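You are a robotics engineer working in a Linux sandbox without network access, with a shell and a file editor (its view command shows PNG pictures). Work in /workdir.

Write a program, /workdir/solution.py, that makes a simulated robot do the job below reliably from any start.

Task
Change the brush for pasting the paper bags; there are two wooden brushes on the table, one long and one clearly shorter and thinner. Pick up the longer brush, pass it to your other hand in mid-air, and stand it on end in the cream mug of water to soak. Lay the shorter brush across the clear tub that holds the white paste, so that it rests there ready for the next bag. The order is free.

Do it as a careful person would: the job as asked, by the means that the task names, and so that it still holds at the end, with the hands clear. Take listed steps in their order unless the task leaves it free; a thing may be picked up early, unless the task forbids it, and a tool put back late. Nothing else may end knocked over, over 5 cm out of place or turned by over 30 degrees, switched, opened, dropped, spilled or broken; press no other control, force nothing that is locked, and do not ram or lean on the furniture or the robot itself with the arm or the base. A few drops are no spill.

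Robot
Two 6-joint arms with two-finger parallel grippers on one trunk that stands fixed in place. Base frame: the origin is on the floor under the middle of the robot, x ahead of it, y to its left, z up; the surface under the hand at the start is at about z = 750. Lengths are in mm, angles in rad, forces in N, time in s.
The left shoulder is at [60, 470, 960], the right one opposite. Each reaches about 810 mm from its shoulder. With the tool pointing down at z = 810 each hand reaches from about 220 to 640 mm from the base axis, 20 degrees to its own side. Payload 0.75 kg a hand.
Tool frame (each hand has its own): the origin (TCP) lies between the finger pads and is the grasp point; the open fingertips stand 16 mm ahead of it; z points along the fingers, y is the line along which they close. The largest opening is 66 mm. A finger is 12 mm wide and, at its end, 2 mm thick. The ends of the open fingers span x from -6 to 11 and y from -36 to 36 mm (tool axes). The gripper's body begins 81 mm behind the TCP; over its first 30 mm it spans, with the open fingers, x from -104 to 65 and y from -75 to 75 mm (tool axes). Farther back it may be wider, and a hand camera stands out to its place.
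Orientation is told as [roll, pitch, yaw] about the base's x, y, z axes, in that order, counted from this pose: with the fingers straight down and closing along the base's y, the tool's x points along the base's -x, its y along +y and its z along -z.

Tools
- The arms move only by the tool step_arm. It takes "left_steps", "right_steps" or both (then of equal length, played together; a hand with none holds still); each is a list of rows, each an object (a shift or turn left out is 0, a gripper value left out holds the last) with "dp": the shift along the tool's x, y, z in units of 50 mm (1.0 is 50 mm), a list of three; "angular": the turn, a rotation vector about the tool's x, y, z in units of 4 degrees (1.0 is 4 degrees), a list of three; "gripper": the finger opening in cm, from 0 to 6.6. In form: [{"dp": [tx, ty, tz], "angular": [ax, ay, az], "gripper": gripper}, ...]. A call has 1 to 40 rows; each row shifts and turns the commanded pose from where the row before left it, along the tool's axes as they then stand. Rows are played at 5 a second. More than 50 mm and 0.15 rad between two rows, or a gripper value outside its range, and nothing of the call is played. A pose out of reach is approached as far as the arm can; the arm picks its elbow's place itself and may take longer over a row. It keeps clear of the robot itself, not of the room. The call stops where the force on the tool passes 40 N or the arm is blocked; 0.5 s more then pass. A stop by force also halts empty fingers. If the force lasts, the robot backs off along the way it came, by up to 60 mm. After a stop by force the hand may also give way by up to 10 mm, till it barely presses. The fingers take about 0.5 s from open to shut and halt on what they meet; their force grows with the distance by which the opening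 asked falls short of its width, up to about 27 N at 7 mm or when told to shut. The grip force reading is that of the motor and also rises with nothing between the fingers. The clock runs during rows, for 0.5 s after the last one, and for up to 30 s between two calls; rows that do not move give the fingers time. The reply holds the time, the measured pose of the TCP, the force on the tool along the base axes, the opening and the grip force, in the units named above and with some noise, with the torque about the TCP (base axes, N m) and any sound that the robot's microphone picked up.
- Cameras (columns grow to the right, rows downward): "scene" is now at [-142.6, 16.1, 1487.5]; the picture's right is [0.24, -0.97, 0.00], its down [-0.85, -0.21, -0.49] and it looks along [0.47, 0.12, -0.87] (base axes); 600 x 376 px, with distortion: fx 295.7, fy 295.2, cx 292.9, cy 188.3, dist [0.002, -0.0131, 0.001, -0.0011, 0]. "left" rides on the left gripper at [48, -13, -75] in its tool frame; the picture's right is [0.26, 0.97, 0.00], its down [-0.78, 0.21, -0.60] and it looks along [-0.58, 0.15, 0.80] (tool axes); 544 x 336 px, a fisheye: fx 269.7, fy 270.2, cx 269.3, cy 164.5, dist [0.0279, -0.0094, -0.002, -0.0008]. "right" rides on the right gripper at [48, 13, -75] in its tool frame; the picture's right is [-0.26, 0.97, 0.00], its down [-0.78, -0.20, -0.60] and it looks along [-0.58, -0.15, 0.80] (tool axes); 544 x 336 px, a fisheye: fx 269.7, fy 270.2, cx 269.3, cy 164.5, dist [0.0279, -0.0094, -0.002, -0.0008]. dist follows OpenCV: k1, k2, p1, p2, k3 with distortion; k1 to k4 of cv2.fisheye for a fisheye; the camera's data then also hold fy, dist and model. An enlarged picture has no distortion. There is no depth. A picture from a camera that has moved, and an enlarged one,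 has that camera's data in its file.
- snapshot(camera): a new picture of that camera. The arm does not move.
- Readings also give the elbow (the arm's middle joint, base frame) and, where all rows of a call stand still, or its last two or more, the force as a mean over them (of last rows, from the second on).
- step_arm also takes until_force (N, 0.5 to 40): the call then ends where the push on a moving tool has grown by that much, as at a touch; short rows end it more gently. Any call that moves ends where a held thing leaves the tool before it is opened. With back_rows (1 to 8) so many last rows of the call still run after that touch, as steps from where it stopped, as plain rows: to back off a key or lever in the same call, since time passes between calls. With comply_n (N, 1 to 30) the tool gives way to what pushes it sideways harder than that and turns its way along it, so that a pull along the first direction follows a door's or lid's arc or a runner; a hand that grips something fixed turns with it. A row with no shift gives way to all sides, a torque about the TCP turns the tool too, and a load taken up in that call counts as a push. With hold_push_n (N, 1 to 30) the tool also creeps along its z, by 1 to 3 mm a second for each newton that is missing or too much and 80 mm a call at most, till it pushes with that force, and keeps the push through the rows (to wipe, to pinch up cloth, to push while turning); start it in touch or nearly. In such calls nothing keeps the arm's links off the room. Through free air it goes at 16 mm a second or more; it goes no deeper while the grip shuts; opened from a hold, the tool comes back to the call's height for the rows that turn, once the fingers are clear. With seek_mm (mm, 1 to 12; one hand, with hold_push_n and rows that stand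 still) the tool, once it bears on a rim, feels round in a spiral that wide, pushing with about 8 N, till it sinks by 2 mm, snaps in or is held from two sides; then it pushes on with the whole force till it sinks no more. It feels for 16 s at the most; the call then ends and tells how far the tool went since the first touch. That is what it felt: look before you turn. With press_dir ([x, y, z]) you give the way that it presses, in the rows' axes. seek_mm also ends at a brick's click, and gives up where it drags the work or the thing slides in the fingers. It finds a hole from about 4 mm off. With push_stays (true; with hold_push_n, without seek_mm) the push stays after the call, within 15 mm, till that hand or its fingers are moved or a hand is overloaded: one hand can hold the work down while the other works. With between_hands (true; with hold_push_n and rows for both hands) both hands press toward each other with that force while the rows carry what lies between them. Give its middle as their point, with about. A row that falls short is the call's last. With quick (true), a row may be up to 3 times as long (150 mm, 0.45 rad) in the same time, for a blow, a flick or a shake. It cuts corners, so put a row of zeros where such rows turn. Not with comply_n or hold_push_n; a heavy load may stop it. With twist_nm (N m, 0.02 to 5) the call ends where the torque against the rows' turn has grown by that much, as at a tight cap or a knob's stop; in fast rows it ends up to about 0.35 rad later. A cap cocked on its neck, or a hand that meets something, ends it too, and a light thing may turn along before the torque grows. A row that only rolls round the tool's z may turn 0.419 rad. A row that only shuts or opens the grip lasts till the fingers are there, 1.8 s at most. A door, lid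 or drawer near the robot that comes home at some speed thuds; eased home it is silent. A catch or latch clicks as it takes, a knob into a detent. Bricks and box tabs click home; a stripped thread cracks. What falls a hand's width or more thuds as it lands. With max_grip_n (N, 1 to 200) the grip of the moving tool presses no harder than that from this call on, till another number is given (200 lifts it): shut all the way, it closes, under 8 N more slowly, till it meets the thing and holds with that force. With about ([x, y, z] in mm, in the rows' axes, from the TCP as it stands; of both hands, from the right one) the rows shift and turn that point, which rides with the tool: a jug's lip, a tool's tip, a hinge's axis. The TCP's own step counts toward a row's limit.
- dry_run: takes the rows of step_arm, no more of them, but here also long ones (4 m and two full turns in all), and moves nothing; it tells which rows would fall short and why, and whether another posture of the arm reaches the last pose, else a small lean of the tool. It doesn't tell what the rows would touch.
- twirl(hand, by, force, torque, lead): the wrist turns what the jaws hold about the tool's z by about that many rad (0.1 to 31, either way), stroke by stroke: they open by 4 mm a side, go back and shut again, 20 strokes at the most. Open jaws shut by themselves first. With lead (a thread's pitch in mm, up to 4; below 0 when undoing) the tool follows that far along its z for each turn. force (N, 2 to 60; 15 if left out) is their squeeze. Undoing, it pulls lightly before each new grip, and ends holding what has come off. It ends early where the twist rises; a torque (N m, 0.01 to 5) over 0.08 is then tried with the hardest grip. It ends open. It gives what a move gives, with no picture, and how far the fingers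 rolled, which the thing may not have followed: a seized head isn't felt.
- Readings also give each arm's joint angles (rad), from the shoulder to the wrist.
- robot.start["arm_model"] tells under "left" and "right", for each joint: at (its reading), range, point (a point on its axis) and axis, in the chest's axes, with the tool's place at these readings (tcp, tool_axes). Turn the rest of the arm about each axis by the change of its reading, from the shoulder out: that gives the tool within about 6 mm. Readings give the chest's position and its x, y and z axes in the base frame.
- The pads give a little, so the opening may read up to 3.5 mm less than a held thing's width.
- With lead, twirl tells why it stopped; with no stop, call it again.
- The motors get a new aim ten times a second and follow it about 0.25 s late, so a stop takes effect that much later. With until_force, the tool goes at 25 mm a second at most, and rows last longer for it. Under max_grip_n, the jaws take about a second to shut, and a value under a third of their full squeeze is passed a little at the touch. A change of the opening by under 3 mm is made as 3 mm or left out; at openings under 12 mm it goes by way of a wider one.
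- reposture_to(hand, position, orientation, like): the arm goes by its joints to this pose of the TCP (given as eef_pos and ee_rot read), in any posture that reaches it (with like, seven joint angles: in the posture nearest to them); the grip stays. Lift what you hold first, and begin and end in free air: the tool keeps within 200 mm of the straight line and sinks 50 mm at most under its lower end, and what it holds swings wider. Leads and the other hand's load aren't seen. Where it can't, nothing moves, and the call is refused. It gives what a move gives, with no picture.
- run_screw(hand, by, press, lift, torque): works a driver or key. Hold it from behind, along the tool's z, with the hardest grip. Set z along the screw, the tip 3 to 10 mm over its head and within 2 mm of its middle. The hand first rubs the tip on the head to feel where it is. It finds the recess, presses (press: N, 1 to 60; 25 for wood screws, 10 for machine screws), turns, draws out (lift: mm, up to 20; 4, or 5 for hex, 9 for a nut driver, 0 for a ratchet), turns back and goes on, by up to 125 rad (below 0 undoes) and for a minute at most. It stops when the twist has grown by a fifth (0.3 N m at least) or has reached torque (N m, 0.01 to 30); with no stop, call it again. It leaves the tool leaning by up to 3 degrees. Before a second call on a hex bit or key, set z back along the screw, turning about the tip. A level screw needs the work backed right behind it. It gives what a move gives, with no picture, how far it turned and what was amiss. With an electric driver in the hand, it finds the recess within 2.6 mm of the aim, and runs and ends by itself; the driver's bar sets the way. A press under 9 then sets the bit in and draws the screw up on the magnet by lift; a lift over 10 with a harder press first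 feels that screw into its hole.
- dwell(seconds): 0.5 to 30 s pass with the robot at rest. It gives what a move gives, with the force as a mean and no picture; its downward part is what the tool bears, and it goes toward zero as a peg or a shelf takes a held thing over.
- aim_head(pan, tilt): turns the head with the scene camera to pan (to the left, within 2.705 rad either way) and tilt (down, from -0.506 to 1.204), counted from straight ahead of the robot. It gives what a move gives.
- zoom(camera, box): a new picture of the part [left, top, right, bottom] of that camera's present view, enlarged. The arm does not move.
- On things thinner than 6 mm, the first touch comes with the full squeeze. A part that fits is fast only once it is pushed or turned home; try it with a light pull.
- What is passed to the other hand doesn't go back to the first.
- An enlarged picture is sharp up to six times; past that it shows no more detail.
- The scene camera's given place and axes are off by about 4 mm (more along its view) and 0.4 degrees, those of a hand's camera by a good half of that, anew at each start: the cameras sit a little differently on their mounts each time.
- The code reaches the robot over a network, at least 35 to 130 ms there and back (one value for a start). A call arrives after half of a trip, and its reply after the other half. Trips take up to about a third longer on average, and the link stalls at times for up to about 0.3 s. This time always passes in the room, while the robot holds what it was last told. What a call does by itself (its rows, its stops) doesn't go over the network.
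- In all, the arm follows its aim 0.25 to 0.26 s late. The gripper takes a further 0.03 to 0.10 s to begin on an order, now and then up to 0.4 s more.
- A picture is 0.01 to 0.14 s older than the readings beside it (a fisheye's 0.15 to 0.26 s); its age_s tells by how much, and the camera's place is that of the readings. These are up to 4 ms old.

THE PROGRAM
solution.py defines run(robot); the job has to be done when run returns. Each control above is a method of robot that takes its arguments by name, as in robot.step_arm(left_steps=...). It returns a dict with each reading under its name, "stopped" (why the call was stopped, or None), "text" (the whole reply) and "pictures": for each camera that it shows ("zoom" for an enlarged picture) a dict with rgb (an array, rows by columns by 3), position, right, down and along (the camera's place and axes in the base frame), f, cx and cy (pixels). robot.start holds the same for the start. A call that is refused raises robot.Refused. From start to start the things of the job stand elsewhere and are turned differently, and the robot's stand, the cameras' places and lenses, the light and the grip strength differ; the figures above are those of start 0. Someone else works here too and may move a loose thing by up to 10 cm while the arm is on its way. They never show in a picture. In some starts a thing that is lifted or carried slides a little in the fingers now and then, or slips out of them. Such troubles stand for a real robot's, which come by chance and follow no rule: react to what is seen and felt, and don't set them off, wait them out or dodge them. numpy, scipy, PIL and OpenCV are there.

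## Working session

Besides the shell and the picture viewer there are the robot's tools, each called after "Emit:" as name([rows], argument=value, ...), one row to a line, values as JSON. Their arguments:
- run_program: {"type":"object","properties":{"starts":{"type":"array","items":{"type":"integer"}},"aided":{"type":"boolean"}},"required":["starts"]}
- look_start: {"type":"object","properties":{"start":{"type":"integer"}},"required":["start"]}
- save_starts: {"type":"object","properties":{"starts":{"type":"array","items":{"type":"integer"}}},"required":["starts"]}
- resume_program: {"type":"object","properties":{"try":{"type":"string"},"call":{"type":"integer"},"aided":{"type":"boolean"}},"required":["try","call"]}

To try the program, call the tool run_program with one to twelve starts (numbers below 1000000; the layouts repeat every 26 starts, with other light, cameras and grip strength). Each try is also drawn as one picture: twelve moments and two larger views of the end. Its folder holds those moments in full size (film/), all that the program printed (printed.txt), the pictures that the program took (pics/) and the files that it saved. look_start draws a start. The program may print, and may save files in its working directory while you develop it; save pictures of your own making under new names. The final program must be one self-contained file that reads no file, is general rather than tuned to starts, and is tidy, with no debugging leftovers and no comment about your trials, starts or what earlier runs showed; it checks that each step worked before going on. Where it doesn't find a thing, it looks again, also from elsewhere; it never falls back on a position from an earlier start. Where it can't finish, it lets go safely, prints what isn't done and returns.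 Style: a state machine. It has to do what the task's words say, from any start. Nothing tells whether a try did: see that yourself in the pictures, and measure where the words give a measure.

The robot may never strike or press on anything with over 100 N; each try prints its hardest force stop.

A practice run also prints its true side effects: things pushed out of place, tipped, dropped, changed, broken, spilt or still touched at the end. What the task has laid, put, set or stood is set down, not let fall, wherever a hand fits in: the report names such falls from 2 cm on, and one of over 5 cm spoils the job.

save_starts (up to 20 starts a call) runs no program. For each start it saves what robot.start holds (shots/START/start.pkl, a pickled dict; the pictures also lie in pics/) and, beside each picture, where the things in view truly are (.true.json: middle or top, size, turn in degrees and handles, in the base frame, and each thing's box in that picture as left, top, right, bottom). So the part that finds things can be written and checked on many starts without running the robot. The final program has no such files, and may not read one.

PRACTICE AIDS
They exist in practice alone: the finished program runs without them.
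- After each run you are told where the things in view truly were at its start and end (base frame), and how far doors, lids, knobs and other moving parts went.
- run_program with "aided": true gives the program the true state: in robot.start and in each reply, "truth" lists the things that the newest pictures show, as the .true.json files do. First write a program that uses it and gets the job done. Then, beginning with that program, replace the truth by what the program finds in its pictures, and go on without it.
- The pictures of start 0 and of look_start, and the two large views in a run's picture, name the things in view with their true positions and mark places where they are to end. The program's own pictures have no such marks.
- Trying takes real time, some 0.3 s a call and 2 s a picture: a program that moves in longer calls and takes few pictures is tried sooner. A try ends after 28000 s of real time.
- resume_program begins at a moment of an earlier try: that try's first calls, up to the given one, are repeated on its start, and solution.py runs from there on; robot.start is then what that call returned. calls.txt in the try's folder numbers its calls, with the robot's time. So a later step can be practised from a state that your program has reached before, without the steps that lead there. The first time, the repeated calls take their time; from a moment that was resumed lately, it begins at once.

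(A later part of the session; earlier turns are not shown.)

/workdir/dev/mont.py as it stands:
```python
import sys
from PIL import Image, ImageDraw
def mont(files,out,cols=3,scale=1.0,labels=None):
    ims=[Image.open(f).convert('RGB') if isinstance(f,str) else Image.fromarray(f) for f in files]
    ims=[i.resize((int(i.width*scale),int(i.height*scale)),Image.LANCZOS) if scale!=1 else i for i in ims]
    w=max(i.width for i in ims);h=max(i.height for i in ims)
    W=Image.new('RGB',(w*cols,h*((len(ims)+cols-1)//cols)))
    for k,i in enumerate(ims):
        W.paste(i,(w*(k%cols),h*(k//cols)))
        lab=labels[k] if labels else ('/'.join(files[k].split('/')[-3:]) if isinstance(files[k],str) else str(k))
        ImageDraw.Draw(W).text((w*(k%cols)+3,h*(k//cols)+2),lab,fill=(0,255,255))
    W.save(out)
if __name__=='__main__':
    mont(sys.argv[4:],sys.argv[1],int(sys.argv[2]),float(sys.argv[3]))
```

View /workdir/dev/v.png

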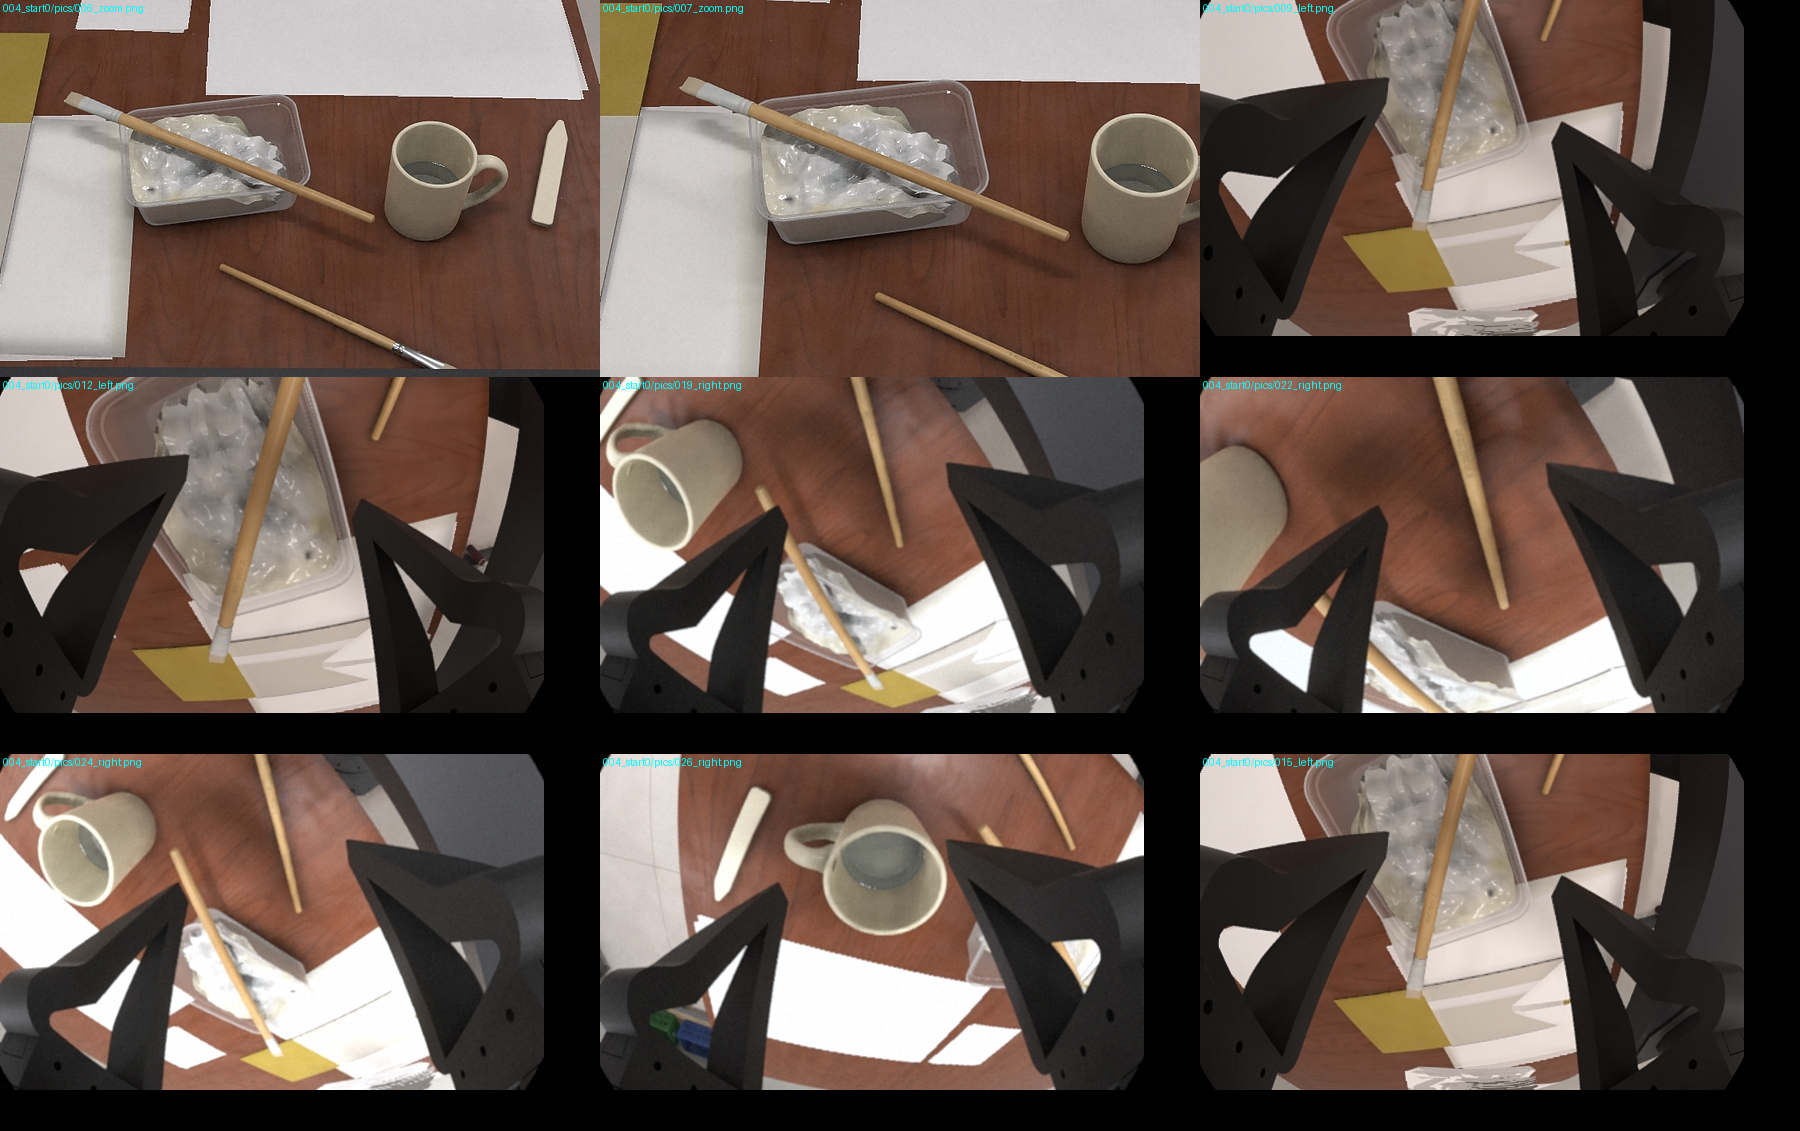

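```bash
cd /workdir && cat > dev/lib.py <<'E'
import numpy as np, json, cv2, pickle, glob, os, sys
from PIL import Image
sys.path.insert(0,'/workdir/dev')
from mont import mont
def load(path):
    d=json.load(open(path[:-4]+'.json'))
    for k in('position','right','down','along','dist'):
        if k in d: d[k]=np.array(d[k],float)
    d['rgb']=np.array(Image.open(path).convert('RGB'))
    return d
def proj(c,P):
    P=np.atleast_2d(P)-c['position']
    x,y,z=P@c['right'],P@c['down'],P@c['along']
    m=c.get('model')
    if m=='fisheye':
        r=np.hypot(x,y)+1e-9; t=np.arctan2(r,z);k=c['dist']
        s=t*(1+k[0]*t**2+k[1]*t**4+k[2]*t**6+k[3]*t**8)/r
        u,v=x*s,y*s
    else:
        u,v=x/z,y/z
        if m=='radial':
            k1,k2,p1,p2,k3=c['dist'];r2=u*u+v*v;s=1+k1*r2+k2*r2**2+k3*r2**3
            u,v=u*s+2*p1*u*v+p2*(r2+2*u*u),v*s+p1*(r2+2*v*v)+2*p2*u*v
    return np.stack([u*c['f']+c['cx'],v*c.get('fy',c['f'])+c['cy']],1)
def outlines(things):
    out=[]
    for t in things:
        if 'yaw' not in t: continue
        c=np.array(t['centre']);a=np.radians(t['yaw']);u=np.array([np.cos(a),np.sin(a),0]);v=np.array([-u[1],u[0],0])
        if 'brush' in t['name']: out.append(c+np.linspace(-.5,.5,30)[:,None]*t['size'][0]*u)
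        if t['name']=='mug':
            b=np.linspace(0,6.29,40)[:,None]; out.append(c-19*u+[0,0,48]+39*(np.cos(b)*u+np.sin(b)*v))
        if t['name']=='paste tub':
            k=[c+[0,0,28]+89*i*u+60*j*v for i,j in((1,1),(1,-1),(-1,-1),(-1,1),(1,1))]
            out.append(np.concatenate([np.linspace(k[i],k[i+1],10) for i in range(4)]))
    return out
def draw(im,c,lines,col=(0,255,0)):
    for L in lines:
        p=proj(c,L)
        if np.abs(p).max()<1e4: cv2.polylines(im,[np.int32(p*16)],False,col,1,cv2.LINE_AA,4)
    return im
def truth(s): return json.load(open(f'/workdir/shots/{s%26}/pics/000_scene.true.json'))['things']
E
python3 - <<'E'
import sys; sys.path.insert(0,'/workdir/dev')
from lib import *
L=outlines(truth(0))
ims=[]
for f in '006_zoom 009_left 012_left 019_right 022_right 026_right'.split():
    c=load(f'/workdir/runs/004_start0/pics/{f}.png'); ims.append(draw(c['rgb'].copy(),c,L))
mont(ims,'/workdir/dev/v.png',3)
E
```

```text
(no output)
```

View /workdir/dev/v.png

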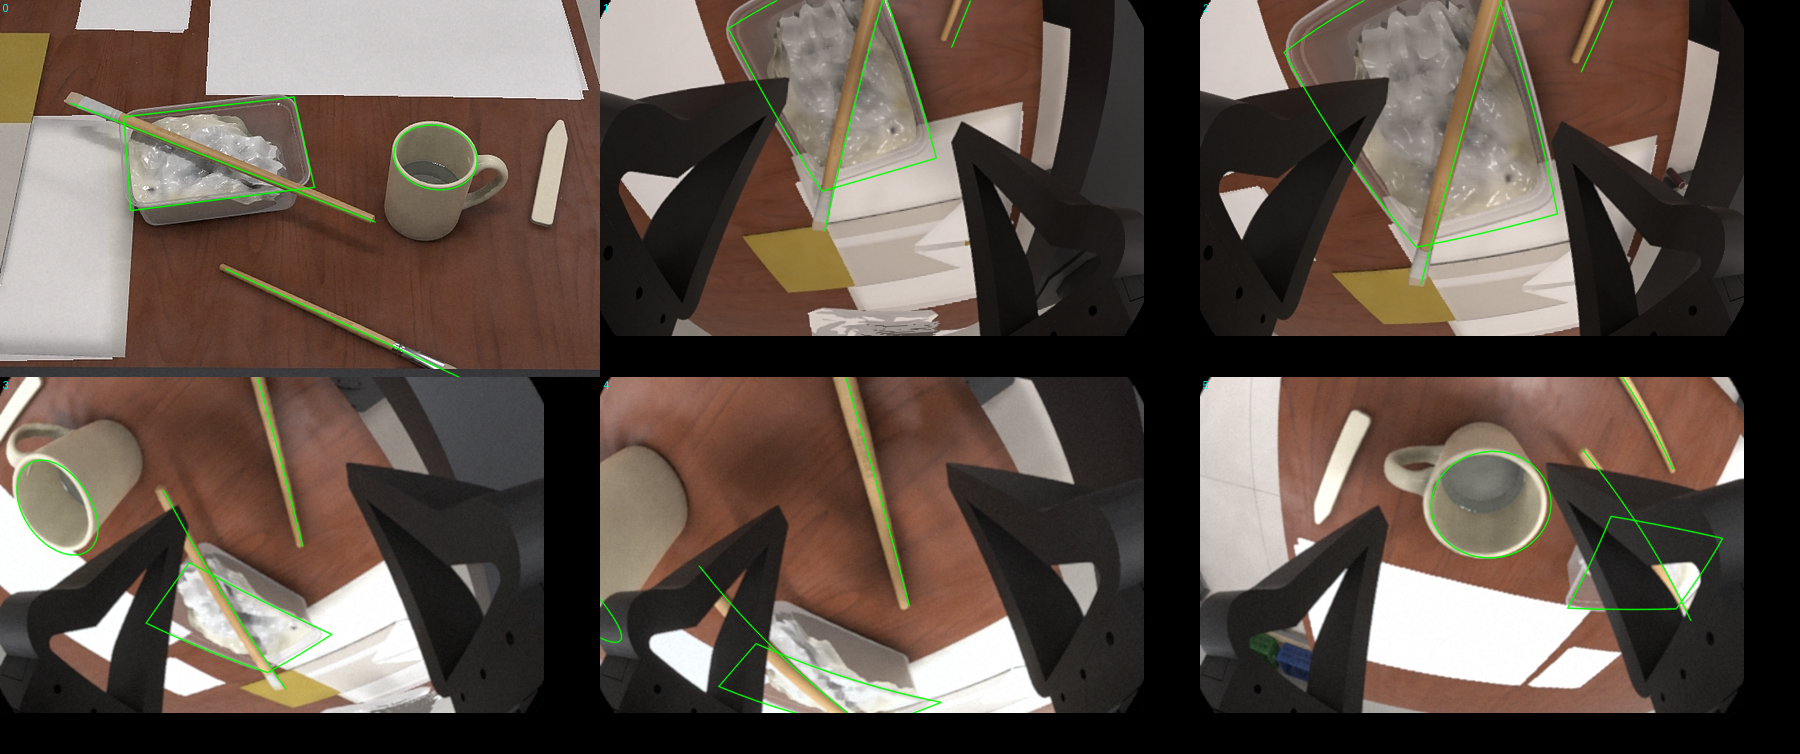

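```bash
cd /workdir && cat > dev/kin0.py <<'E'
import numpy as np, time, pickle
from scipy.spatial.transform import Rotation as Rot
R0=np.diag([-1.,1,-1])
SH={'left':np.array([60,470,960.]),'right':np.array([60,-470,960.])}
UP,FO,HA,BEND=305.94,300.,200.,0.1974
def pose(r,h): return np.array(r[h+'_eef_pos']), Rot.from_euler('xyz',r[h+'_ee_rot']).as_matrix()@R0
def ik(h,p,R):
    w=p-HA*R[:,2]-SH[h]; a1=np.arctan2(w[1],w[0]); d=np.linalg.norm(w)
    e=np.arccos(np.clip((d*d-UP*UP-FO*FO)/(2*UP*FO),-1,1))
    a2=np.arctan2(np.hypot(w[0],w[1]),w[2])-np.arctan2(FO*np.sin(e),UP+FO*np.cos(e))-BEND; a3=e+BEND
    M=Rot.from_euler('ZY',[a1,a2+a3]).as_matrix().T@R
    return np.array([a1,a2,a3,np.arctan2(M[1,2],M[0,2]),np.arccos(M[2,2]),np.arctan2(M[2,1],-M[2,0])])
def fk(h,q):
    u=Rot.from_euler('ZY',[q[0],q[1]+BEND]).as_matrix()[:,2];F=Rot.from_euler('ZY',[q[0],q[1]+q[2]]).as_matrix()
    R=F@Rot.from_euler('ZYZ',q[3:]).as_matrix()
    return SH[h]+UP*u+FO*F[:,2]+HA*R[:,2],R
def torows(P):
    return [{'dp':list(a[1].T@(b[0]-a[0])/50),'angular':list(Rot.from_matrix(a[1].T@b[1]).as_rotvec()/np.radians(4))} for a,b in zip(P,P[1:])]
def line(a,b,n):
    rv=Rot.from_matrix(a[1].T@b[1]).as_rotvec()
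    return [(a[0]+(b[0]-a[0])*t,a[1]@Rot.from_rotvec(rv*t).as_matrix()) for t in np.linspace(0,1,n+1)]
def D(yaw,pitch=0,roll=0): return Rot.from_euler('xyz',[roll,pitch,yaw],degrees=True).as_matrix()@R0
def frame(z,x):
    z=np.array(z,float);z/=np.linalg.norm(z);x=np.array(x,float);x-=z*(x@z);x/=np.linalg.norm(x);return np.stack([x,np.cross(z,x),z],1)
class B:
    def __init__(s,robot): s.robot=robot;s.r=robot.start;s.t0=time.time()
    def pose(s,h): return pose(s.r,h)
    def go(s,tag,joint=False,g=None,step=35,settle=1,**kw):
        for it in range(settle+1):
            n=1
            for h,(p,R) in kw.items():
                a=s.pose(h);n=max(n,int(np.linalg.norm(p-a[0])/step)+1,int(Rot.from_matrix(R@a[1].T).magnitude()/0.11)+1)
            A={}
            for h,(p,R) in kw.items():
                a=s.pose(h);b=(np.array(p,float),R)
                if joint and it==0:
                    n=38;qa,qb=ik(h,*a),ik(h,*b);P=[fk(h,qa+(qb-qa)*t) for t in np.linspace(0,1,n+1)]
                else: P=line(a,b,n)
                A[h+'_steps']=torows(P)+[{}]
                if g is not None: A[h+'_steps'][0]['gripper']=g
            s.r=r=s.robot.step_arm(**A)
            for h,(p,R) in kw.items():
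                a=s.pose(h)
                print(tag,it,h,r['time'],r['stopped'],'err',np.round(a[0]-p,1),np.round(np.degrees(Rot.from_matrix(a[1]@R.T).as_rotvec()),1),'F',r[h+'_ft_force'],'w',r[h+'_width'],r[h+'_grasp_force'],np.round(ik(h,*a),2))
        return r
    def grip(s,h,g,**kw):
        s.r=r=s.robot.step_arm(**{h+'_steps':[{'gripper':g},{},{}]},**kw);print('grip',h,g,r['time'],r['stopped'],r[h+'_width'],r[h+'_grasp_force'],r[h+'_eef_pos'],r[h+'_ft_force'],r.get('sound'));return r
    def dry(s,tag,g=None,**kw):
        A={h+'_steps':torows(line(s.pose(h),(np.array(p,float),R),4)) for h,(p,R) in kw.items()}
        if g is not None:
            for a in A.values(): a[0]['gripper']=g
        print('dry',tag,s.robot.dry_run(**A)['text'][:260])
E
cat dev/kin0.py > solution.py; cat >> solution.py <<'E'
def run(robot):
    b=B(robot)
    for h in SH: print(ik(h,*b.pose(h)), b.r[h+'_joint angles'])
    b.go('park',left=([380,420,1080],D(0)),right=([300,-100,950],D(90)),settle=0)
    for g in (6.6,3.0):
        for x in (250,230,220,210,200,190,180): b.dry(f'g{g} x{x}',g=g,right=([x,-100,766],D(90)))
    for yaw in (0,):
        for x in (260,240,220,200): b.dry(f'yaw{yaw} x{x}',g=3,right=([x,-100,766],D(yaw)))
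    for z in (900,880,860,850,840,830): b.dry(f'over plate z{z}',g=3,right=([100,-100,z],D(90)))
    b.go('park',right=([380,-420,1080],D(0)),settle=0)
    d=np.array([np.cos(-.6),np.sin(-.6),0])
    for rad in (560,580,590,598,560):
        for z in (1000,920):
            b.go(f'rad{rad} z{z}',left=(SH['left']*[1,1,0]+d*np.sqrt(rad**2-(z+200-960)**2)+[0,0,z],D(-34)),settle=0)
    b.go('park',left=([380,420,1080],D(0)),settle=0)
    RL=frame([.35,-1,0],[0,0,1]);RR=frame([.35,1,0],[0,0,1])
    print(ik('left',np.array([420,60,1050]),RL),ik('right',np.array([420,-60,1050]),RR))
    b.go('side',joint=True,left=([420,80,1050],RL),right=([420,-80,980],RR))
    robot.aim_head(pan=0,tilt=0.75)
    robot.zoom(camera='scene',box=[170,100,420,270]); robot.snapshot(camera='left');robot.snapshot(camera='right')
    for dz in (90,70,50,35):
        b.dry(f'dz{dz}',left=([420,0,980+dz],RL),right=([420,0,980],RR))
    b.go('meet',left=([420,0,1050],RL),right=([420,0,980],RR))
    robot.zoom(camera='scene',box=[170,100,420,270]); robot.snapshot(camera='left');robot.snapshot(camera='right')
    b.grip('left',1.2);robot.snapshot(camera='left');robot.snapshot(camera='right')
    b.go('side',left=([420,120,1050],RL),right=([420,-120,980],RR))
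    b.go('side2',joint=True,left=([420,120,1050],frame([0,-1,-.0],[1,0,0])),right=([420,-120,1050],frame([0,1,0],[0,-.0,1])@Rot.from_euler('z',0,degrees=True).as_matrix()))
    robot.zoom(camera='scene',box=[150,80,440,270]); robot.snapshot(camera='left');robot.snapshot(camera='right')
E
```

```text
(no output)
```

Emit:
run_program(starts=[12])

```text
start 12: the program ran to its end; ended at 56 s after 62 calls; force stops 0; side effects: none; picture: runs/005_start12/film.png
truly, at the start (base frame, mm): paste brush middle [414.0, 63.0, 811.0], turned 64.0 degrees; mug middle [448.0, -184.0, 797.0], turned 87.0 degrees; narrow brush middle [221.0, -20.0, 755.0], turned -92.0 degrees; paste tub middle [429.0, 64.0, 778.0], turned -81.0 degrees; starch paste middle [424.0, 77.0, 769.0]; half-made paper bag middle [368.0, 358.0, 754.0]; card mat middle [375.0, 362.0, 750.0], its own corners [[238.0, 591.0, 750.0], [226.0, 138.0, 750.0], [509.0, 151.0, 750.0], [525.0, 568.0, 750.0]], 100% lying open; bone folder middle [442.0, -289.0, 753.0], turned -18.0 degrees; cardboard former middle [453.0, 359.0, 753.0], turned -90.0 degrees; paper sheet under the former middle [366.0, 392.0, 751.0], its own corners [[213.0, 618.0, 750.0], [224.0, 149.0, 751.0], [519.0, 189.0, 751.0], [508.0, 610.0, 750.0]], 100% lying open
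truly, at the end (base frame, mm): paste brush middle [414.0, 63.0, 811.0], turned 64.0 degrees; mug middle [448.0, -184.0, 797.0], turned 87.0 degrees; narrow brush middle [221.0, -20.0, 755.0], turned -92.0 degrees; paste tub middle [429.0, 64.0, 778.0], turned -81.0 degrees; starch paste middle [424.0, 77.0, 769.0]; bone folder middle [442.0, -289.0, 753.0], turned -18.0 degrees; cardboard former middle [453.0, 359.0, 753.0], turned -90.0 degrees; half-made paper bag middle [368.0, 358.0, 754.0]; card mat middle [375.0, 362.0, 750.0], its own corners [[238.0, 591.0, 750.0], [226.0, 138.0, 750.0], [509.0, 151.0, 750.0], [525.0, 568.0, 750.0]], 100% lying open; spare blank middle [681.0, -134.0, 751.0], its own corners [[551.0, 78.0, 751.0], [546.0, -342.0, 751.0], [811.0, -345.0, 751.0], [816.0, 75.0, 751.0]], 100% lying open; spare blank middle [683.0, -137.0, 752.0], its own corners [[555.0, 75.0, 752.0], [546.0, -345.0, 752.0], [811.0, -350.0, 752.0], [820.0, 70.0, 752.0]], 100% lying open; spare blank middle [684.0, -128.0, 751.0], its own corners [[549.0, 81.0, 751.0], [554.0, -339.0, 751.0], [819.0, -336.0, 751.0], [814.0, 84.0, 751.0]], 100% lying open; spare blank middle [683.0, -135.0, 750.0], its own corners [[556.0, 78.0, 750.0], [546.0, -342.0, 750.0], [811.0, -348.0, 751.0], [821.0, 71.0, 750.0]], 100% lying open; spare blank middle [689.0, -128.0, 751.0], its own corners [[553.0, 80.0, 751.0], [560.0, -340.0, 751.0], [825.0, -335.0, 751.0], [818.0, 85.0, 751.0]], 100% lying open; spare blank middle [687.0, -140.0, 750.0], its own corners [[550.0, 67.0, 750.0], [561.0, -353.0, 750.0], [825.0, -346.0, 750.0], [814.0, 74.0, 750.0]], 100% lying open; paper sheet under the former middle [366.0, 392.0, 751.0], its own corners [[213.0, 618.0, 750.0], [224.0, 149.0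, 751.0], [519.0, 189.0, 751.0], [508.0, 610.0, 750.0]], 100% lying open
1.48 -0.01]
park 0 left 27.4 None err [ 6.2 -0.9 -9.8] [-0.8  0.3 -0.1] F [13.5, -3.7, 5.8] w 65.9 0.1 [-0.15 -0.1   1.65 -0.01  1.59 -0.14]
[-0.64519925  0.25002191  1.98877364 -2.31847825  0.85950731 -0.61341163] [0.64519925 0.25002191 1.98877364 2.31847825 0.85950731 0.61341163]
side 0 left 35.9 None err [-1.5  1.8 10.2] [-0.  -1.6  0.4] F [1.5, -0.8, 4.8] w 65.9 0.1 [-0.6   0.19  2.04 -2.28  0.88 -0.61]
side 0 right 35.9 None err [ 2.7 -0.7 10.5] [-0.2 -2.  -0.1] F [3.7, 0.2, 5.1] w 65.9 0.1 [0.6  0.37 2.07 2.38 1.03 0.43]
side 1 left 36.9 None err [-1.2 -0.1 -1.5] [0.2 0.  0. ] F [1.0, -0.7, 5.8] w 65.9 0.0 [-0.6   0.22  2.04 -2.28  0.89 -0.62]
side 1 right 36.9 None err [ 0.7 -0.2 -0.1] [-0.3  0.1 -0.2] F [5.0, 2.3, 6.8] w 65.9 0.0 [0.6  0.39 2.08 2.39 1.04 0.44]
dry dz90 every row is in reach
dry dz70 every row is in reach
dry dz50 every row is in reach
dry dz35 every row is in reach
meet 0 left 40.4 None err [-0.5  1.6 -6.4] [ 0.4  0.8 -0.1] F [-9.9, 11.6, 2.0] w 65.9 0.0 [-0.76  0.36  1.83 -2.41  0.75 -0.59]
meet 0 right 40.4 None err [-2.8 -2.  -7. ] [-0.2  1.3  0.4] F [-10.8, -12.9, 4.9] w 65.9 0.0 [0.76 0.51 1.88 2.51 0.91 0.44]
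meet 1 left 41.5 None err [ 0.7 -0.2 -2.1] [0.1 0.4 0.1] F [-9.1, 9.5, 1.3] w 65.9 0.1 [-0.76  0.36  1.82 -2.41  0.75 -0.58]
meet 1 right 41.5 None err [ 0.2 -0.1 -3.6] [-0.2  0.3 -0.1] F [-10.4, -10.6, 0.9] w 65.9 0.0 [0.76 0.51 1.87 2.52 0.9  0.42]
grip left 1.2 43.2 None 12.2 0.2 [420.3, -1.0, 1048.4] [-4.6, 7.2, 0.3] None
side 0 left 45.0 None err [ 2.8 -3.1 -7.4] [0.3 0.8 0.1] F [11.6, -9.7, -5.0] w 12.2 0.1 [-0.51  0.19  2.11 -2.2   0.97 -0.66]
side 0 right 45.0 None err [ 2.6  3.9 -9.1] [-0.6  0.5 -0.3] F [13.1, 9.9, -9.1] w 65.9 0.0 [0.51 0.37 2.15 2.31 1.11 0.45]
side 1 left 46.0 None err [-0.7 -0.5  0.5] [ 0.1 -0.1 -0.5] F [12.1, -7.6, -5.2] w 12.2 0.0 [-0.5   0.17  2.11 -2.19  0.98 -0.67]
side 1 right 46.0 None err [-0.5 -0.2 -1.9] [ 0.2  0.1 -0.1] F [12.3, 9.0, -8.3] w 65.9 0.1 [0.5  0.35 2.17 2.31 1.12 0.45]
side2 0 left 54.5 None err [-4.2  1.8 10.6] [-0.5 -1.1  0.3] F [-12.9, 4.5, 0.7] w 12.2 0.1 [-0.4   0.28  1.91 -1.82  1.25 -2.46]
side2 0 right 54.5 None err [-2.2 -2.5 -1.4] [0.1 0.8 0.2] F [-3.5, 0.6, -8.1] w 65.9 0.1 [0.39 0.31 1.91 1.81 1.26 0.9 ]
side2 1 left 55.5 None err [-0.5 -0.5 -0.2] [-0.2  0.  -0.3] F [-13.7, 4.7, 2.3] w 12.2 0.0 [-0.4   0.31  1.89 -1.81  1.26 -2.47]
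side2 1 right 55.5 None err [-0.1 -1.7  1.9] [-0.   0.   0.4] F [-3.5, -2.6, -7.9] w 65.9 0.1 [0.39 0.31 1.89 1.8  1.26 0.91]
```

```bash
cd /workdir && head -48 runs/005_start12/printed.txt | cut -c1-230; P=runs/005_start12/pics; python3 dev/mont.py dev/v.png 3 1 $(ls $P/*.png | grep -v 000_)
```

```text
[-7.29574532e-01  2.13449837e-01  1.39068735e+00 -6.22715089e-04
  1.55165439e+00 -7.29508692e-01] [0.73, 0.215, 0.0, 1.389, 0.002, 1.552, 0.728]
[0.88434524 0.18209067 1.43133997 0.0025037  1.53928581 0.88222095] [0.885, 0.183, 0.0, 1.431, 0.002, 1.538, 0.883]
park 0 left 3.8 None err [ 2.7 -1.3 -3.8] [-0.1  0.7  0.1] F [11.3, -2.9, 0.8] w 65.9 0.1 [-0.16 -0.1   1.63 -0.    1.62 -0.16]
park 0 right 3.8 None err [1.5 0.6 7. ] [ 0.8 -0.8 -0.4] F [0.2, 0.1, 5.2] w 65.9 0.1 [ 1.    0.3   1.51 -0.    1.31 -0.57]
dry g6.6 x250 every row is in reach
dry g6.6 x230 right hand would fall short: row 4 (row 4: the arm would meet the robot's body; short by 20.0 mm and 0.0 rad; no clear posture reaches the last pose from here; it does with the tool turned by [-0.192, 0.192, 0.0] rad
dry g6.6 x220 right hand would fall short: row 4 (row 4: the arm would meet the robot's body; short by 38.0 mm and 0.0 rad; no clear posture reaches the last pose from here; it does with the tool turned by [0.0, 0.524, 0.0] rad ab
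dry g6.6 x210 right hand would fall short: row 4 (row 4: the arm would meet the robot's body; short by 48.0 mm and 0.0 rad; no clear posture reaches the last pose from here)
dry g6.6 x200 right hand would fall short: row 3, 4 (row 3: the arm would meet the robot's body; short by 5.0 mm and 0.0 rad; no clear posture reaches the last pose from here)
dry g6.6 x190 right hand would fall short: row 3, 4 (row 3: the arm would meet the robot's body; short by 13.0 mm and 0.0 rad; no clear posture reaches the last pose from here)
dry g6.6 x180 right hand would fall short: row 3, 4 (row 3: the arm would meet the robot's body; short by 21.0 mm and 0.0 rad; no clear posture reaches the last pose from here)
dry g3.0 x250 every row is in reach
dry g3.0 x230 right hand would fall short: row 4 (row 4: the arm would meet the robot's body; short by 20.0 mm and 0.0 rad; no clear posture reaches the last pose from here; it does with the tool turned by [-0.192, 0.192, 0.0] rad
dry g3.0 x220 right hand would fall short: row 4 (row 4: the arm would meet the robot's body; short by 38.0 mm and 0.0 rad; no clear posture reaches the last pose from here; it does with the tool turned by [0.0, 0.524, 0.0] rad ab
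dry g3.0 x210 right hand would fall short: row 4 (row 4: the arm would meet the robot's body; short by 48.0 mm and 0.0 rad; no clear posture reaches the last pose from here)
dry g3.0 x200 right hand would fall short: row 3, 4 (row 3: the arm would meet the robot's body; short by 5.0 mm and 0.0 rad; no clear posture reaches the last pose from here)
dry g3.0 x190 right hand would fall short: row 3, 4 (row 3: the arm would meet the robot's body; short by 13.0 mm and 0.0 rad; no clear posture reaches the last pose from here)
dry g3.0 x180 right hand would fall short: row 3, 4 (row 3: the arm would meet the robot's body; short by 21.0 mm and 0.0 rad; no clear posture reaches the last pose from here)
dry yaw0 x260 every row is in reach
dry yaw0 x240 every row is in reach
dry yaw0 x220 every row is in reach
dry yaw0 x200 right hand would fall short: row 4 (row 4: the arm would meet the robot's body; short by 30.0 mm and 0.209 rad; no clear posture reaches the last pose from here; it does with the tool turned by [-0.192, 0.192, 0.0] r
dry over plate z900 every row is in reach
dry over plate z880 every row is in reach
dry over plate z860 every row is in reach
dry over plate z850 right hand would fall short: row 4 (row 4: the arm would meet the robot's body; short by 5.0 mm and 0.0 rad; no clear posture reaches the last pose from here)
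dry over plate z840 right hand would fall short: row 4 (row 4: the arm would meet the robot's body; short by 26.0 mm and 0.0 rad; no clear posture reaches the last pose from here)
dry over plate z830 right hand would fall short: row 4 (row 4: the arm would meet the robot's body; short by 43.0 mm and 0.0 rad; no clear posture reaches the last pose from here)
park 0 right 10.3 None err [  1.7   2.2 -12.7] [-0.2  2.1  0.7] F [0.8, -0.2, -8.7] w 65.9 0.1 [ 0.16 -0.09  1.65  0.    1.62  0.15]
rad560 z1000 0 left 12.8 None err [-0.7  3.5  7.2] [-0.2 -0.7  0.1] F [-19.3, 14.2, -8.2] w 65.9 0.1 [-0.6   0.52  0.99  0.    1.62 -0.01]
rad560 z920 0 left 14.2 None err [-1.2 -1.1 -1.8] [ 0.4  0.3 -0.1] F [-19.7, 14.4, -2.0] w 65.9 0.1 [-0.6   0.7   0.97  0.    1.47 -0.01]
rad580 z1000 0 left 15.6 None err [  0.8  -3.7 -21.4] [ 1.   1.4 -0.1] F [-2.0, 1.6, -8.6] w 65.9 0.0 [-0.6   0.69  0.79 -0.    1.69 -0.01]
rad580 z920 0 left 16.8 None err [ 1.  -1.8 23.6] [-1.1 -1.7 -0.1] F [-13.5, 7.6, -0.8] w 65.9 0.2 [-0.6   0.77  0.76  0.    1.57 -0.01]
rad590 z1000 0 left 18.0 None err [  1.    0.3 -22.9] [ 0.9  1.8 -0.1] F [-3.1, 0.9, -9.0] w 65.9 0.1 [-0.6   0.75  0.68 -0.    1.74 -0.  ]
rad590 z920 0 left 19.2 None err [ 0.4  2.7 22.6] [-0.9 -1.5 -0. ] F [-21.4, 15.2, -4.0] w 65.9 0.0 [-0.6   0.83  0.66  0.    1.62 -0.  ]
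rad598 z1000 0 left 20.7 None err [  1.1   1.  -21.5] [1.1 1.7 0. ] F [-2.8, 2.5, -8.9] w 65.9 0.1 [-0.6   0.82  0.55 -0.    1.8  -0.  ]
rad598 z920 0 left 22.0 None err [ 0.6  0.1 22. ] [-1.  -1.5 -0.1] F [-24.1, 17.5, -4.6] w 65.9 0.0 [-0.6   0.91  0.51  0.    1.69 -0.  ]
rad560 z1000 0 left 23.4 None err [  1.   -3.  -14.7] [ 0.5  0.5 -0.1] F [22.1, -14.9, 5.1] w 65.9 0.1 [-0.6   0.56  1.    0.    1.6  -0.01]
rad560 z920 0 left 24.8 None err [-3.2  0.3 16.9] [-0.4 -0.7  0.2] F [-19.7, 13.5, -3.3] w 65.9 0.0 [-0.6   0.66  0.98  0.    1.48 -0.01]
park 0 left 27.4 None err [ 6.2 -0.9 -9.8] [-0.8  0.3 -0.1] F [13.5, -3.7, 5.8] w 65.9 0.1 [-0.15 -0.1   1.65 -0.01  1.59 -0.14]
[-0.64519925  0.25002191  1.98877364 -2.31847825  0.85950731 -0.61341163] [0.64519925 0.25002191 1.98877364 2.31847825 0.85950731 0.61341163]
side 0 left 35.9 None err [-1.5  1.8 10.2] [-0.  -1.6  0.4] F [1.5, -0.8, 4.8] w 65.9 0.1 [-0.6   0.19  2.04 -2.28  0.88 -0.61]
side 0 right 35.9 None err [ 2.7 -0.7 10.5] [-0.2 -2.  -0.1] F [3.7, 0.2, 5.1] w 65.9 0.1 [0.6  0.37 2.07 2.38 1.03 0.43]
side 1 left 36.9 None err [-1.2 -0.1 -1.5] [0.2 0.  0. ] F [1.0, -0.7, 5.8] w 65.9 0.0 [-0.6   0.22  2.04 -2.28  0.89 -0.62]
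side 1 right 36.9 None err [ 0.7 -0.2 -0.1] [-0.3  0.1 -0.2] F [5.0, 2.3, 6.8] w 65.9 0.0 [0.6  0.39 2.08 2.39 1.04 0.44]
dry dz90 every row is in reach
dry dz70 every row is in reach
```

View /workdir/dev/v.png

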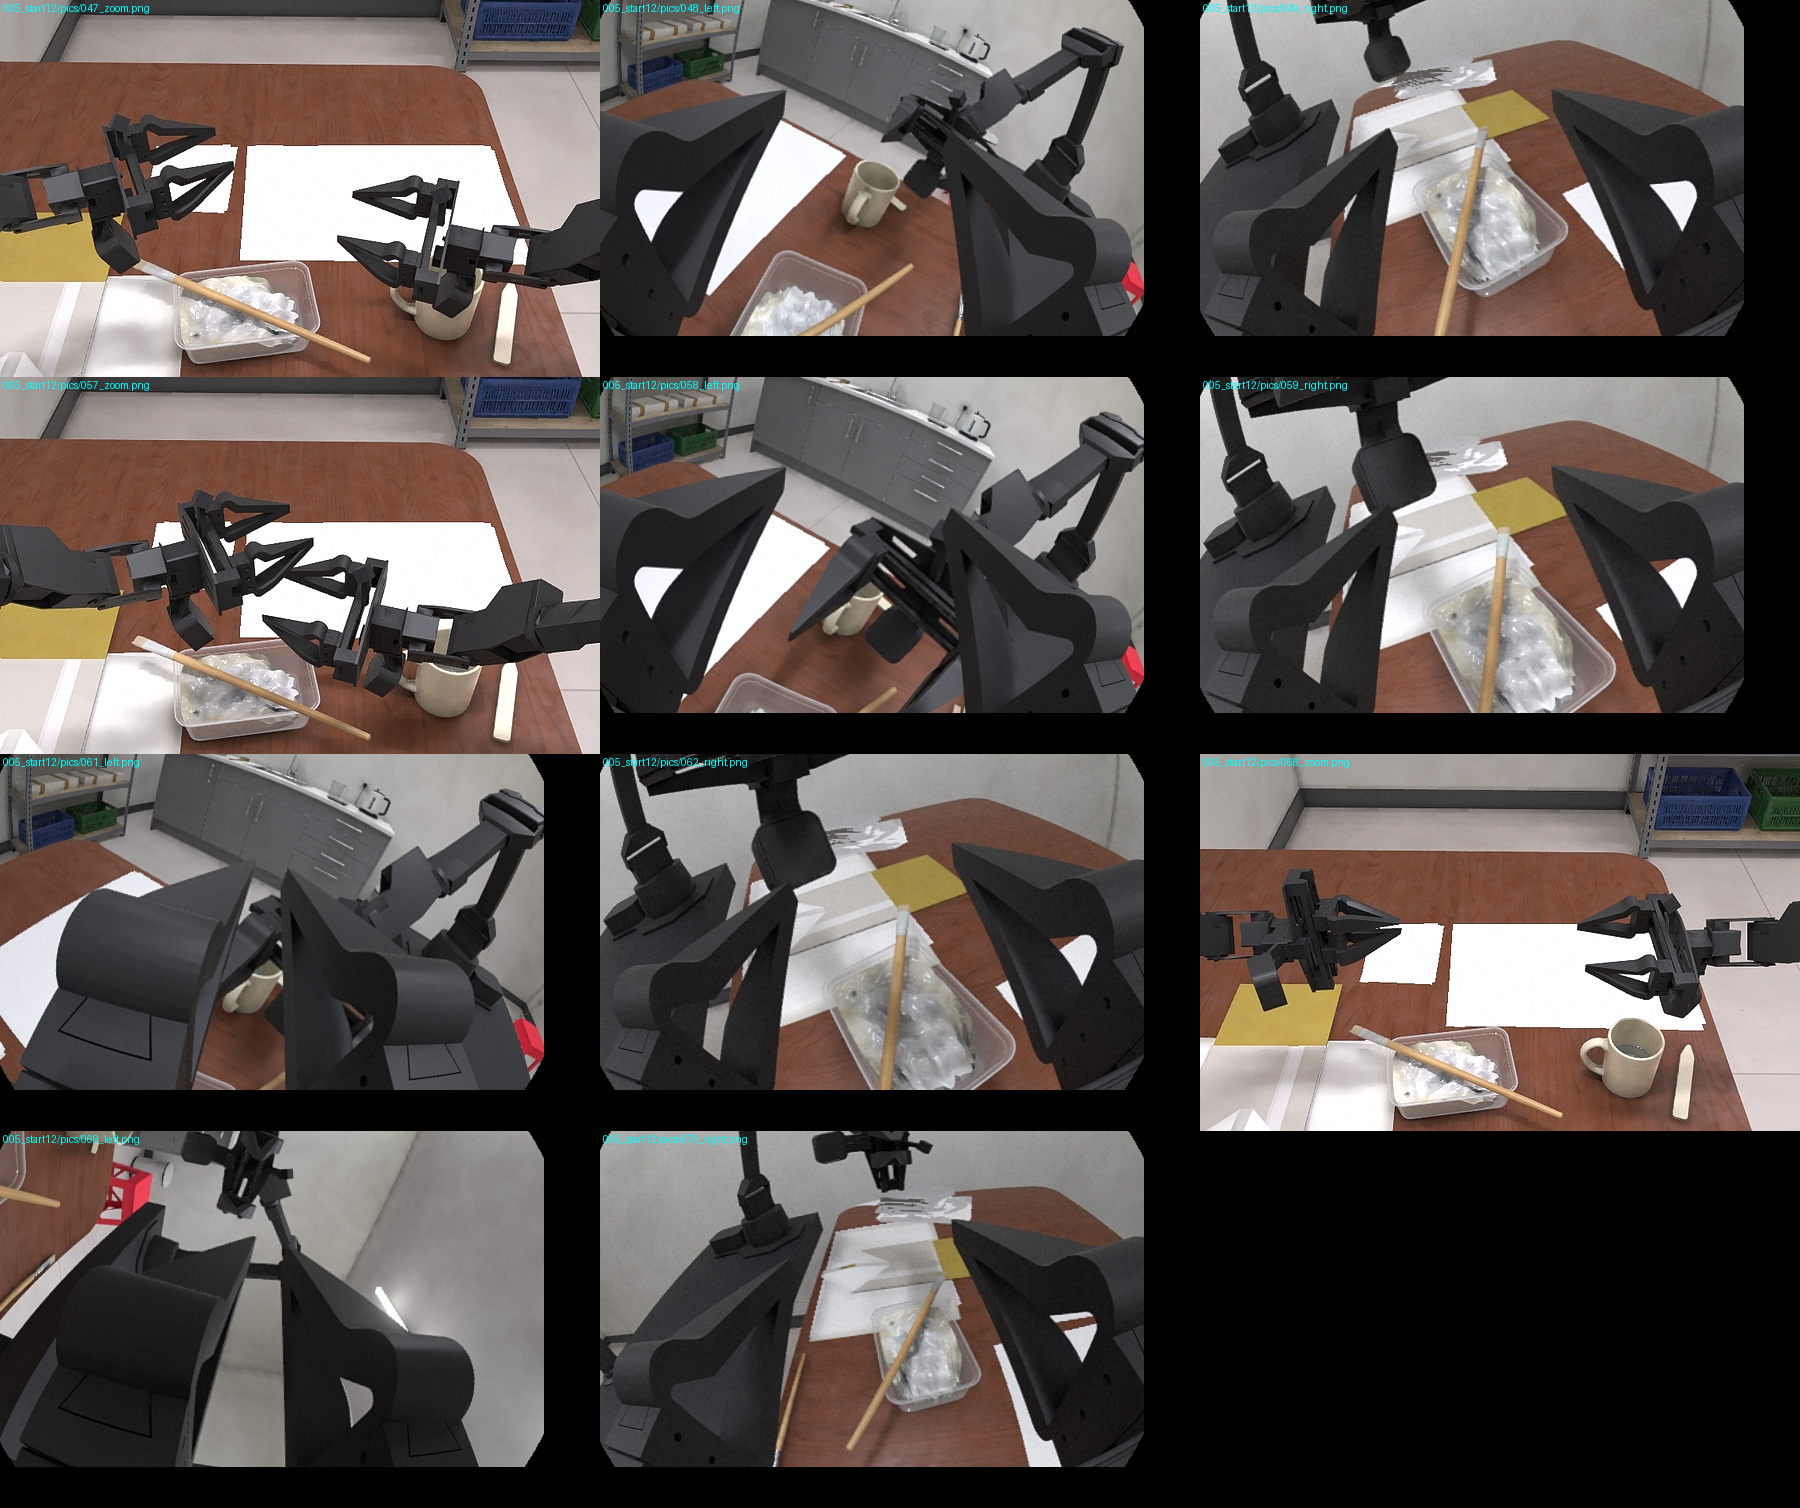

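```bash
cd /workdir && cat dev/kin0.py > solution.py; cat >> solution.py <<'E'
import re
def run(robot):
    b=B(robot)
    b.go('park',left=([380,420,1080],D(0)),right=([300,-100,950],D(90)),settle=1)
    def sweep(tag,a,e,R,via=None):
        P=[b.pose('right')]+([(np.array(via,float),R)] if via else [])+line((np.array(a,float),R),(np.array(e,float),R),36)
        t=robot.dry_run(right_steps=torows(P))['text']
        m=re.search(r'row (\d+)',t)
        print(tag, np.round(P[int(m.group(1))][0]) if m else 'ok', t[-90:-40] if m and 'body' not in t else '')
    for g in (6.6,3.0,2.0):
        b.grip('right',g)
        for tilt in (0,10,20):
            for z in (766,): sweep(f'g{g} tilt{tilt} z{z}',[262,-100,z],[190,-100,z],Rot.from_euler('y',tilt,degrees=True).as_matrix()@D(90))
        for z in (750,780,795,810,825,840): sweep(f'g{g} z{z}',[262,-100,z],[190,-100,z],D(90))
    for yaw in (0,180,30,60,120,150):
        sweep(f'yaw{yaw}',[272,-100,766],[164,-100,766],D(yaw))
    for z in (790,810,830,845): sweep(f'yaw0 z{z}',[236,-100,z],[164,-100,z],D(0))
    sweep('down',[100,-100,880],[100,-100,844],D(90))
    for beta in (-20,20): sweep(f'beta{beta}',[262,-100,766],[190,-100,766],Rot.from_euler('x',beta,degrees=True).as_matrix()@D(90))
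    sweep('y-250',[262,-250,766],[190,-250,766],D(90))
    sweep('y-400',[300,-400,766],[192,-400,766],D(90))
    b.grip('right',6.6)
    b.go('look',right=([260,-100,860],D(150,0,0)),settle=0); robot.snapshot(camera='right')
    b.go('look',right=([260,-100,860],D(90,0,0)),settle=0); robot.snapshot(camera='right')
    b.go('look',right=([235,-30,830+40],D(90,0,0)),settle=0); robot.snapshot(camera='right')
    b.grip('right',2.4);robot.snapshot(camera='right')
    b.go('show',right=([250,0,1050],frame([0,1,0],[-.65,0,.76])),joint=True,g=6.6)
    robot.aim_head(pan=0,tilt=0.85);robot.zoom(camera='scene',box=[260,130,460,250])
    b.go('show',right=([250,0,1050],frame([0,1,0],[-.76,0,-.65])),joint=True)
    robot.zoom(camera='scene',box=[260,120,460,260])
E
```

```text
(no output)
```

Emit:
run_program(starts=[12], aided=true)

```text
start 12: the program ran to its end; ended at 45 s after 63 calls; force stops 0; side effects: none; picture: runs/006_start12/film.png
truly, at the start (base frame, mm): paste brush middle [414.0, 63.0, 811.0], turned 64.0 degrees; mug middle [448.0, -184.0, 797.0], turned 87.0 degrees; narrow brush middle [221.0, -20.0, 755.0], turned -92.0 degrees; paste tub middle [429.0, 64.0, 778.0], turned -81.0 degrees; starch paste middle [424.0, 77.0, 769.0]; half-made paper bag middle [368.0, 358.0, 754.0]; card mat middle [375.0, 362.0, 750.0], its own corners [[238.0, 591.0, 750.0], [226.0, 138.0, 750.0], [509.0, 151.0, 750.0], [525.0, 568.0, 750.0]], 100% lying open; bone folder middle [442.0, -289.0, 753.0], turned -18.0 degrees; cardboard former middle [453.0, 359.0, 753.0], turned -90.0 degrees; paper sheet under the former middle [366.0, 392.0, 751.0], its own corners [[213.0, 618.0, 750.0], [224.0, 149.0, 751.0], [519.0, 189.0, 751.0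], [508.0, 610.0, 750.0]], 100% lying open
truly, at the end (base frame, mm): paste brush middle [414.0, 63.0, 811.0], turned 64.0 degrees; mug middle [448.0, -184.0, 797.0], turned 87.0 degrees; narrow brush middle [221.0, -20.0, 755.0], turned -92.0 degrees; paste tub middle [429.0, 64.0, 778.0], turned -81.0 degrees; paper sheet under the former middle [366.0, 392.0, 751.0], its own corners [[213.0, 618.0, 750.0], [224.0, 149.0, 751.0], [519.0, 189.0, 751.0], [508.0, 610.0, 750.0]], 100% lying open; half-made paper bag middle [368.0, 358.0, 754.0]; card mat middle [375.0, 362.0, 750.0], its own corners [[238.0, 591.0, 750.0], [226.0, 138.0, 750.0], [509.0, 151.0, 750.0], [525.0, 568.0, 750.0]], 100% lying open; starch paste middle [424.0, 77.0, 769.0]; cardboard former middle [453.0, 359.0, 753.0], turned -90.0 degrees; paper bag middle [475.0, 711.0, 752.0]; paper bag middle [500.0, 750.0, 782.0]; paper bag middle [572.0, 672.0, 753.0]; paper bag middle [492.0, 755.0, 778.0]; paper bag middle [478.0, 750.0, 768.0]; paper bag middle [479.0, 753.0, 771.0]; paper bag middle [478.0, 758.0, 775.0]
766.] 
g6.6 tilt10 z766 [ 224. -100.  766.] 
g6.6 tilt20 z766 [ 216. -100.  766.] 
g6.6 z750 [ 250. -100.  750.] 
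g6.6 z780 [ 232. -100.  780.] 
g6.6 z795 [ 230. -100.  795.] 
g6.6 z810 [ 226. -100.  810.] 
g6.6 z825 [ 218. -100.  825.] 
g6.6 z840 [ 212. -100.  840.] 
grip right 3.0 8.5 None 30.0 0.0 [299.5, -100.6, 949.3] [-2.6, -4.9, 0.6] None
g3.0 tilt0 z766 [ 214. -100.  766.] 
g3.0 tilt10 z766 [ 206. -100.  766.] 
g3.0 tilt20 z766 [ 198. -100.  766.] 
g3.0 z750 [ 248. -100.  750.] 
g3.0 z780 [ 214. -100.  780.] 
g3.0 z795 [ 212. -100.  795.] 
g3.0 z810 [ 206. -100.  810.] 
g3.0 z825 [ 200. -100.  825.] 
g3.0 z840 [ 194. -100.  840.] 
grip right 2.0 11.0 None 20.0 0.1 [299.6, -100.4, 948.8] [0.9, 1.8, 5.1] None
g2.0 tilt0 z766 [ 210. -100.  766.] 
g2.0 tilt10 z766 [ 202. -100.  766.] 
g2.0 tilt20 z766 [ 194. -100.  766.] 
g2.0 z750 [ 248. -100.  750.] 
g2.0 z780 [ 210. -100.  780.] 
g2.0 z795 [ 208. -100.  795.] 
g2.0 z810 [ 202. -100.  810.] 
g2.0 z825 [ 194. -100.  825.] 
g2.0 z840 ok 
yaw0 [ 200. -100.  766.] 
yaw180 [ 200. -100.  766.] 
yaw30 [ 215. -100.  766.] 
yaw60 [ 218. -100.  766.] 
yaw120 [ 218. -100.  766.] 
yaw150 [ 215. -100.  766.] 
yaw0 z790 [ 198. -100.  790.] 
yaw0 z810 [ 188. -100.  810.] 
yaw0 z830 [ 186. -100.  830.] 
yaw0 z845 [ 182. -100.  845.] 
down [ 100. -100.  847.] 
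beta-20 [ 248. -100.  766.] 
beta20 [ 248. -100.  766.] 
y-250 [ 210. -250.  766.] 
y-400 [ 231. -400.  766.] 
grip right 6.6 15.4 None 65.9 0.0 [299.3, -100.7, 948.2] [-0.3, -0.3, 3.0] None
look 0 right 18.2 None err [3.5 0.7 3.1] [ 0.2  0.  -0.2] F [2.9, 4.2, 7.2] w 65.9 0.0 [ 1.07  0.37  1.74  0.    1.03 -1.55]
look 0 right 21.1 None err [-1.8 -0.3 -1.5] [-0.2 -0.3  0.3] F [0.3, 0.5, 4.0] w 65.9 0.0 [ 1.08  0.37  1.76 -0.01  1.01 -0.49]
look 0 right 22.6 None err [-0.1 -5.2 -4. ] [-0.6  0.1  0.3] F [-5.4, -17.8, -1.0] w 65.9 0.0 [ 1.19  0.51  1.5  -0.    1.15 -0.39]
grip right 2.4 24.2 None 24.1 0.0 [234.4, -34.7, 866.1] [-2.6, -7.3, 2.1] None
show 0 right 32.7 None err [ -0.5   6.8 -11.4] [-1.   0.4  0.6] F [9.1, 14.4, -6.6] w 65.9 0.0 [ 0.97  0.19  2.12  2.32  0.91 -0.13]
show 1 right 33.7 None err [ 0.  -0.1  0.1] [-0.2  0.1 -0.3] F [10.1, 13.9, -5.9] w 65.9 0.0 [ 0.96  0.15  2.14  2.33  0.9  -0.13]
show 0 right 43.6 None err [ 0.2 -1.9  2.2] [ 0.3  0.3 -0.2] F [3.3, 6.2, -2.3] w 65.9 0.0 [ 0.96  0.14  2.15  2.33  0.91 -1.69]
show 1 right 44.6 None err [ 0.  -1.9  2.3] [ 0.3 -0.1 -0.1] F [-1.3, -2.1, -3.0] w 65.9 0.1 [ 0.96  0.14  2.14  2.33  0.91 -1.7 ]
```

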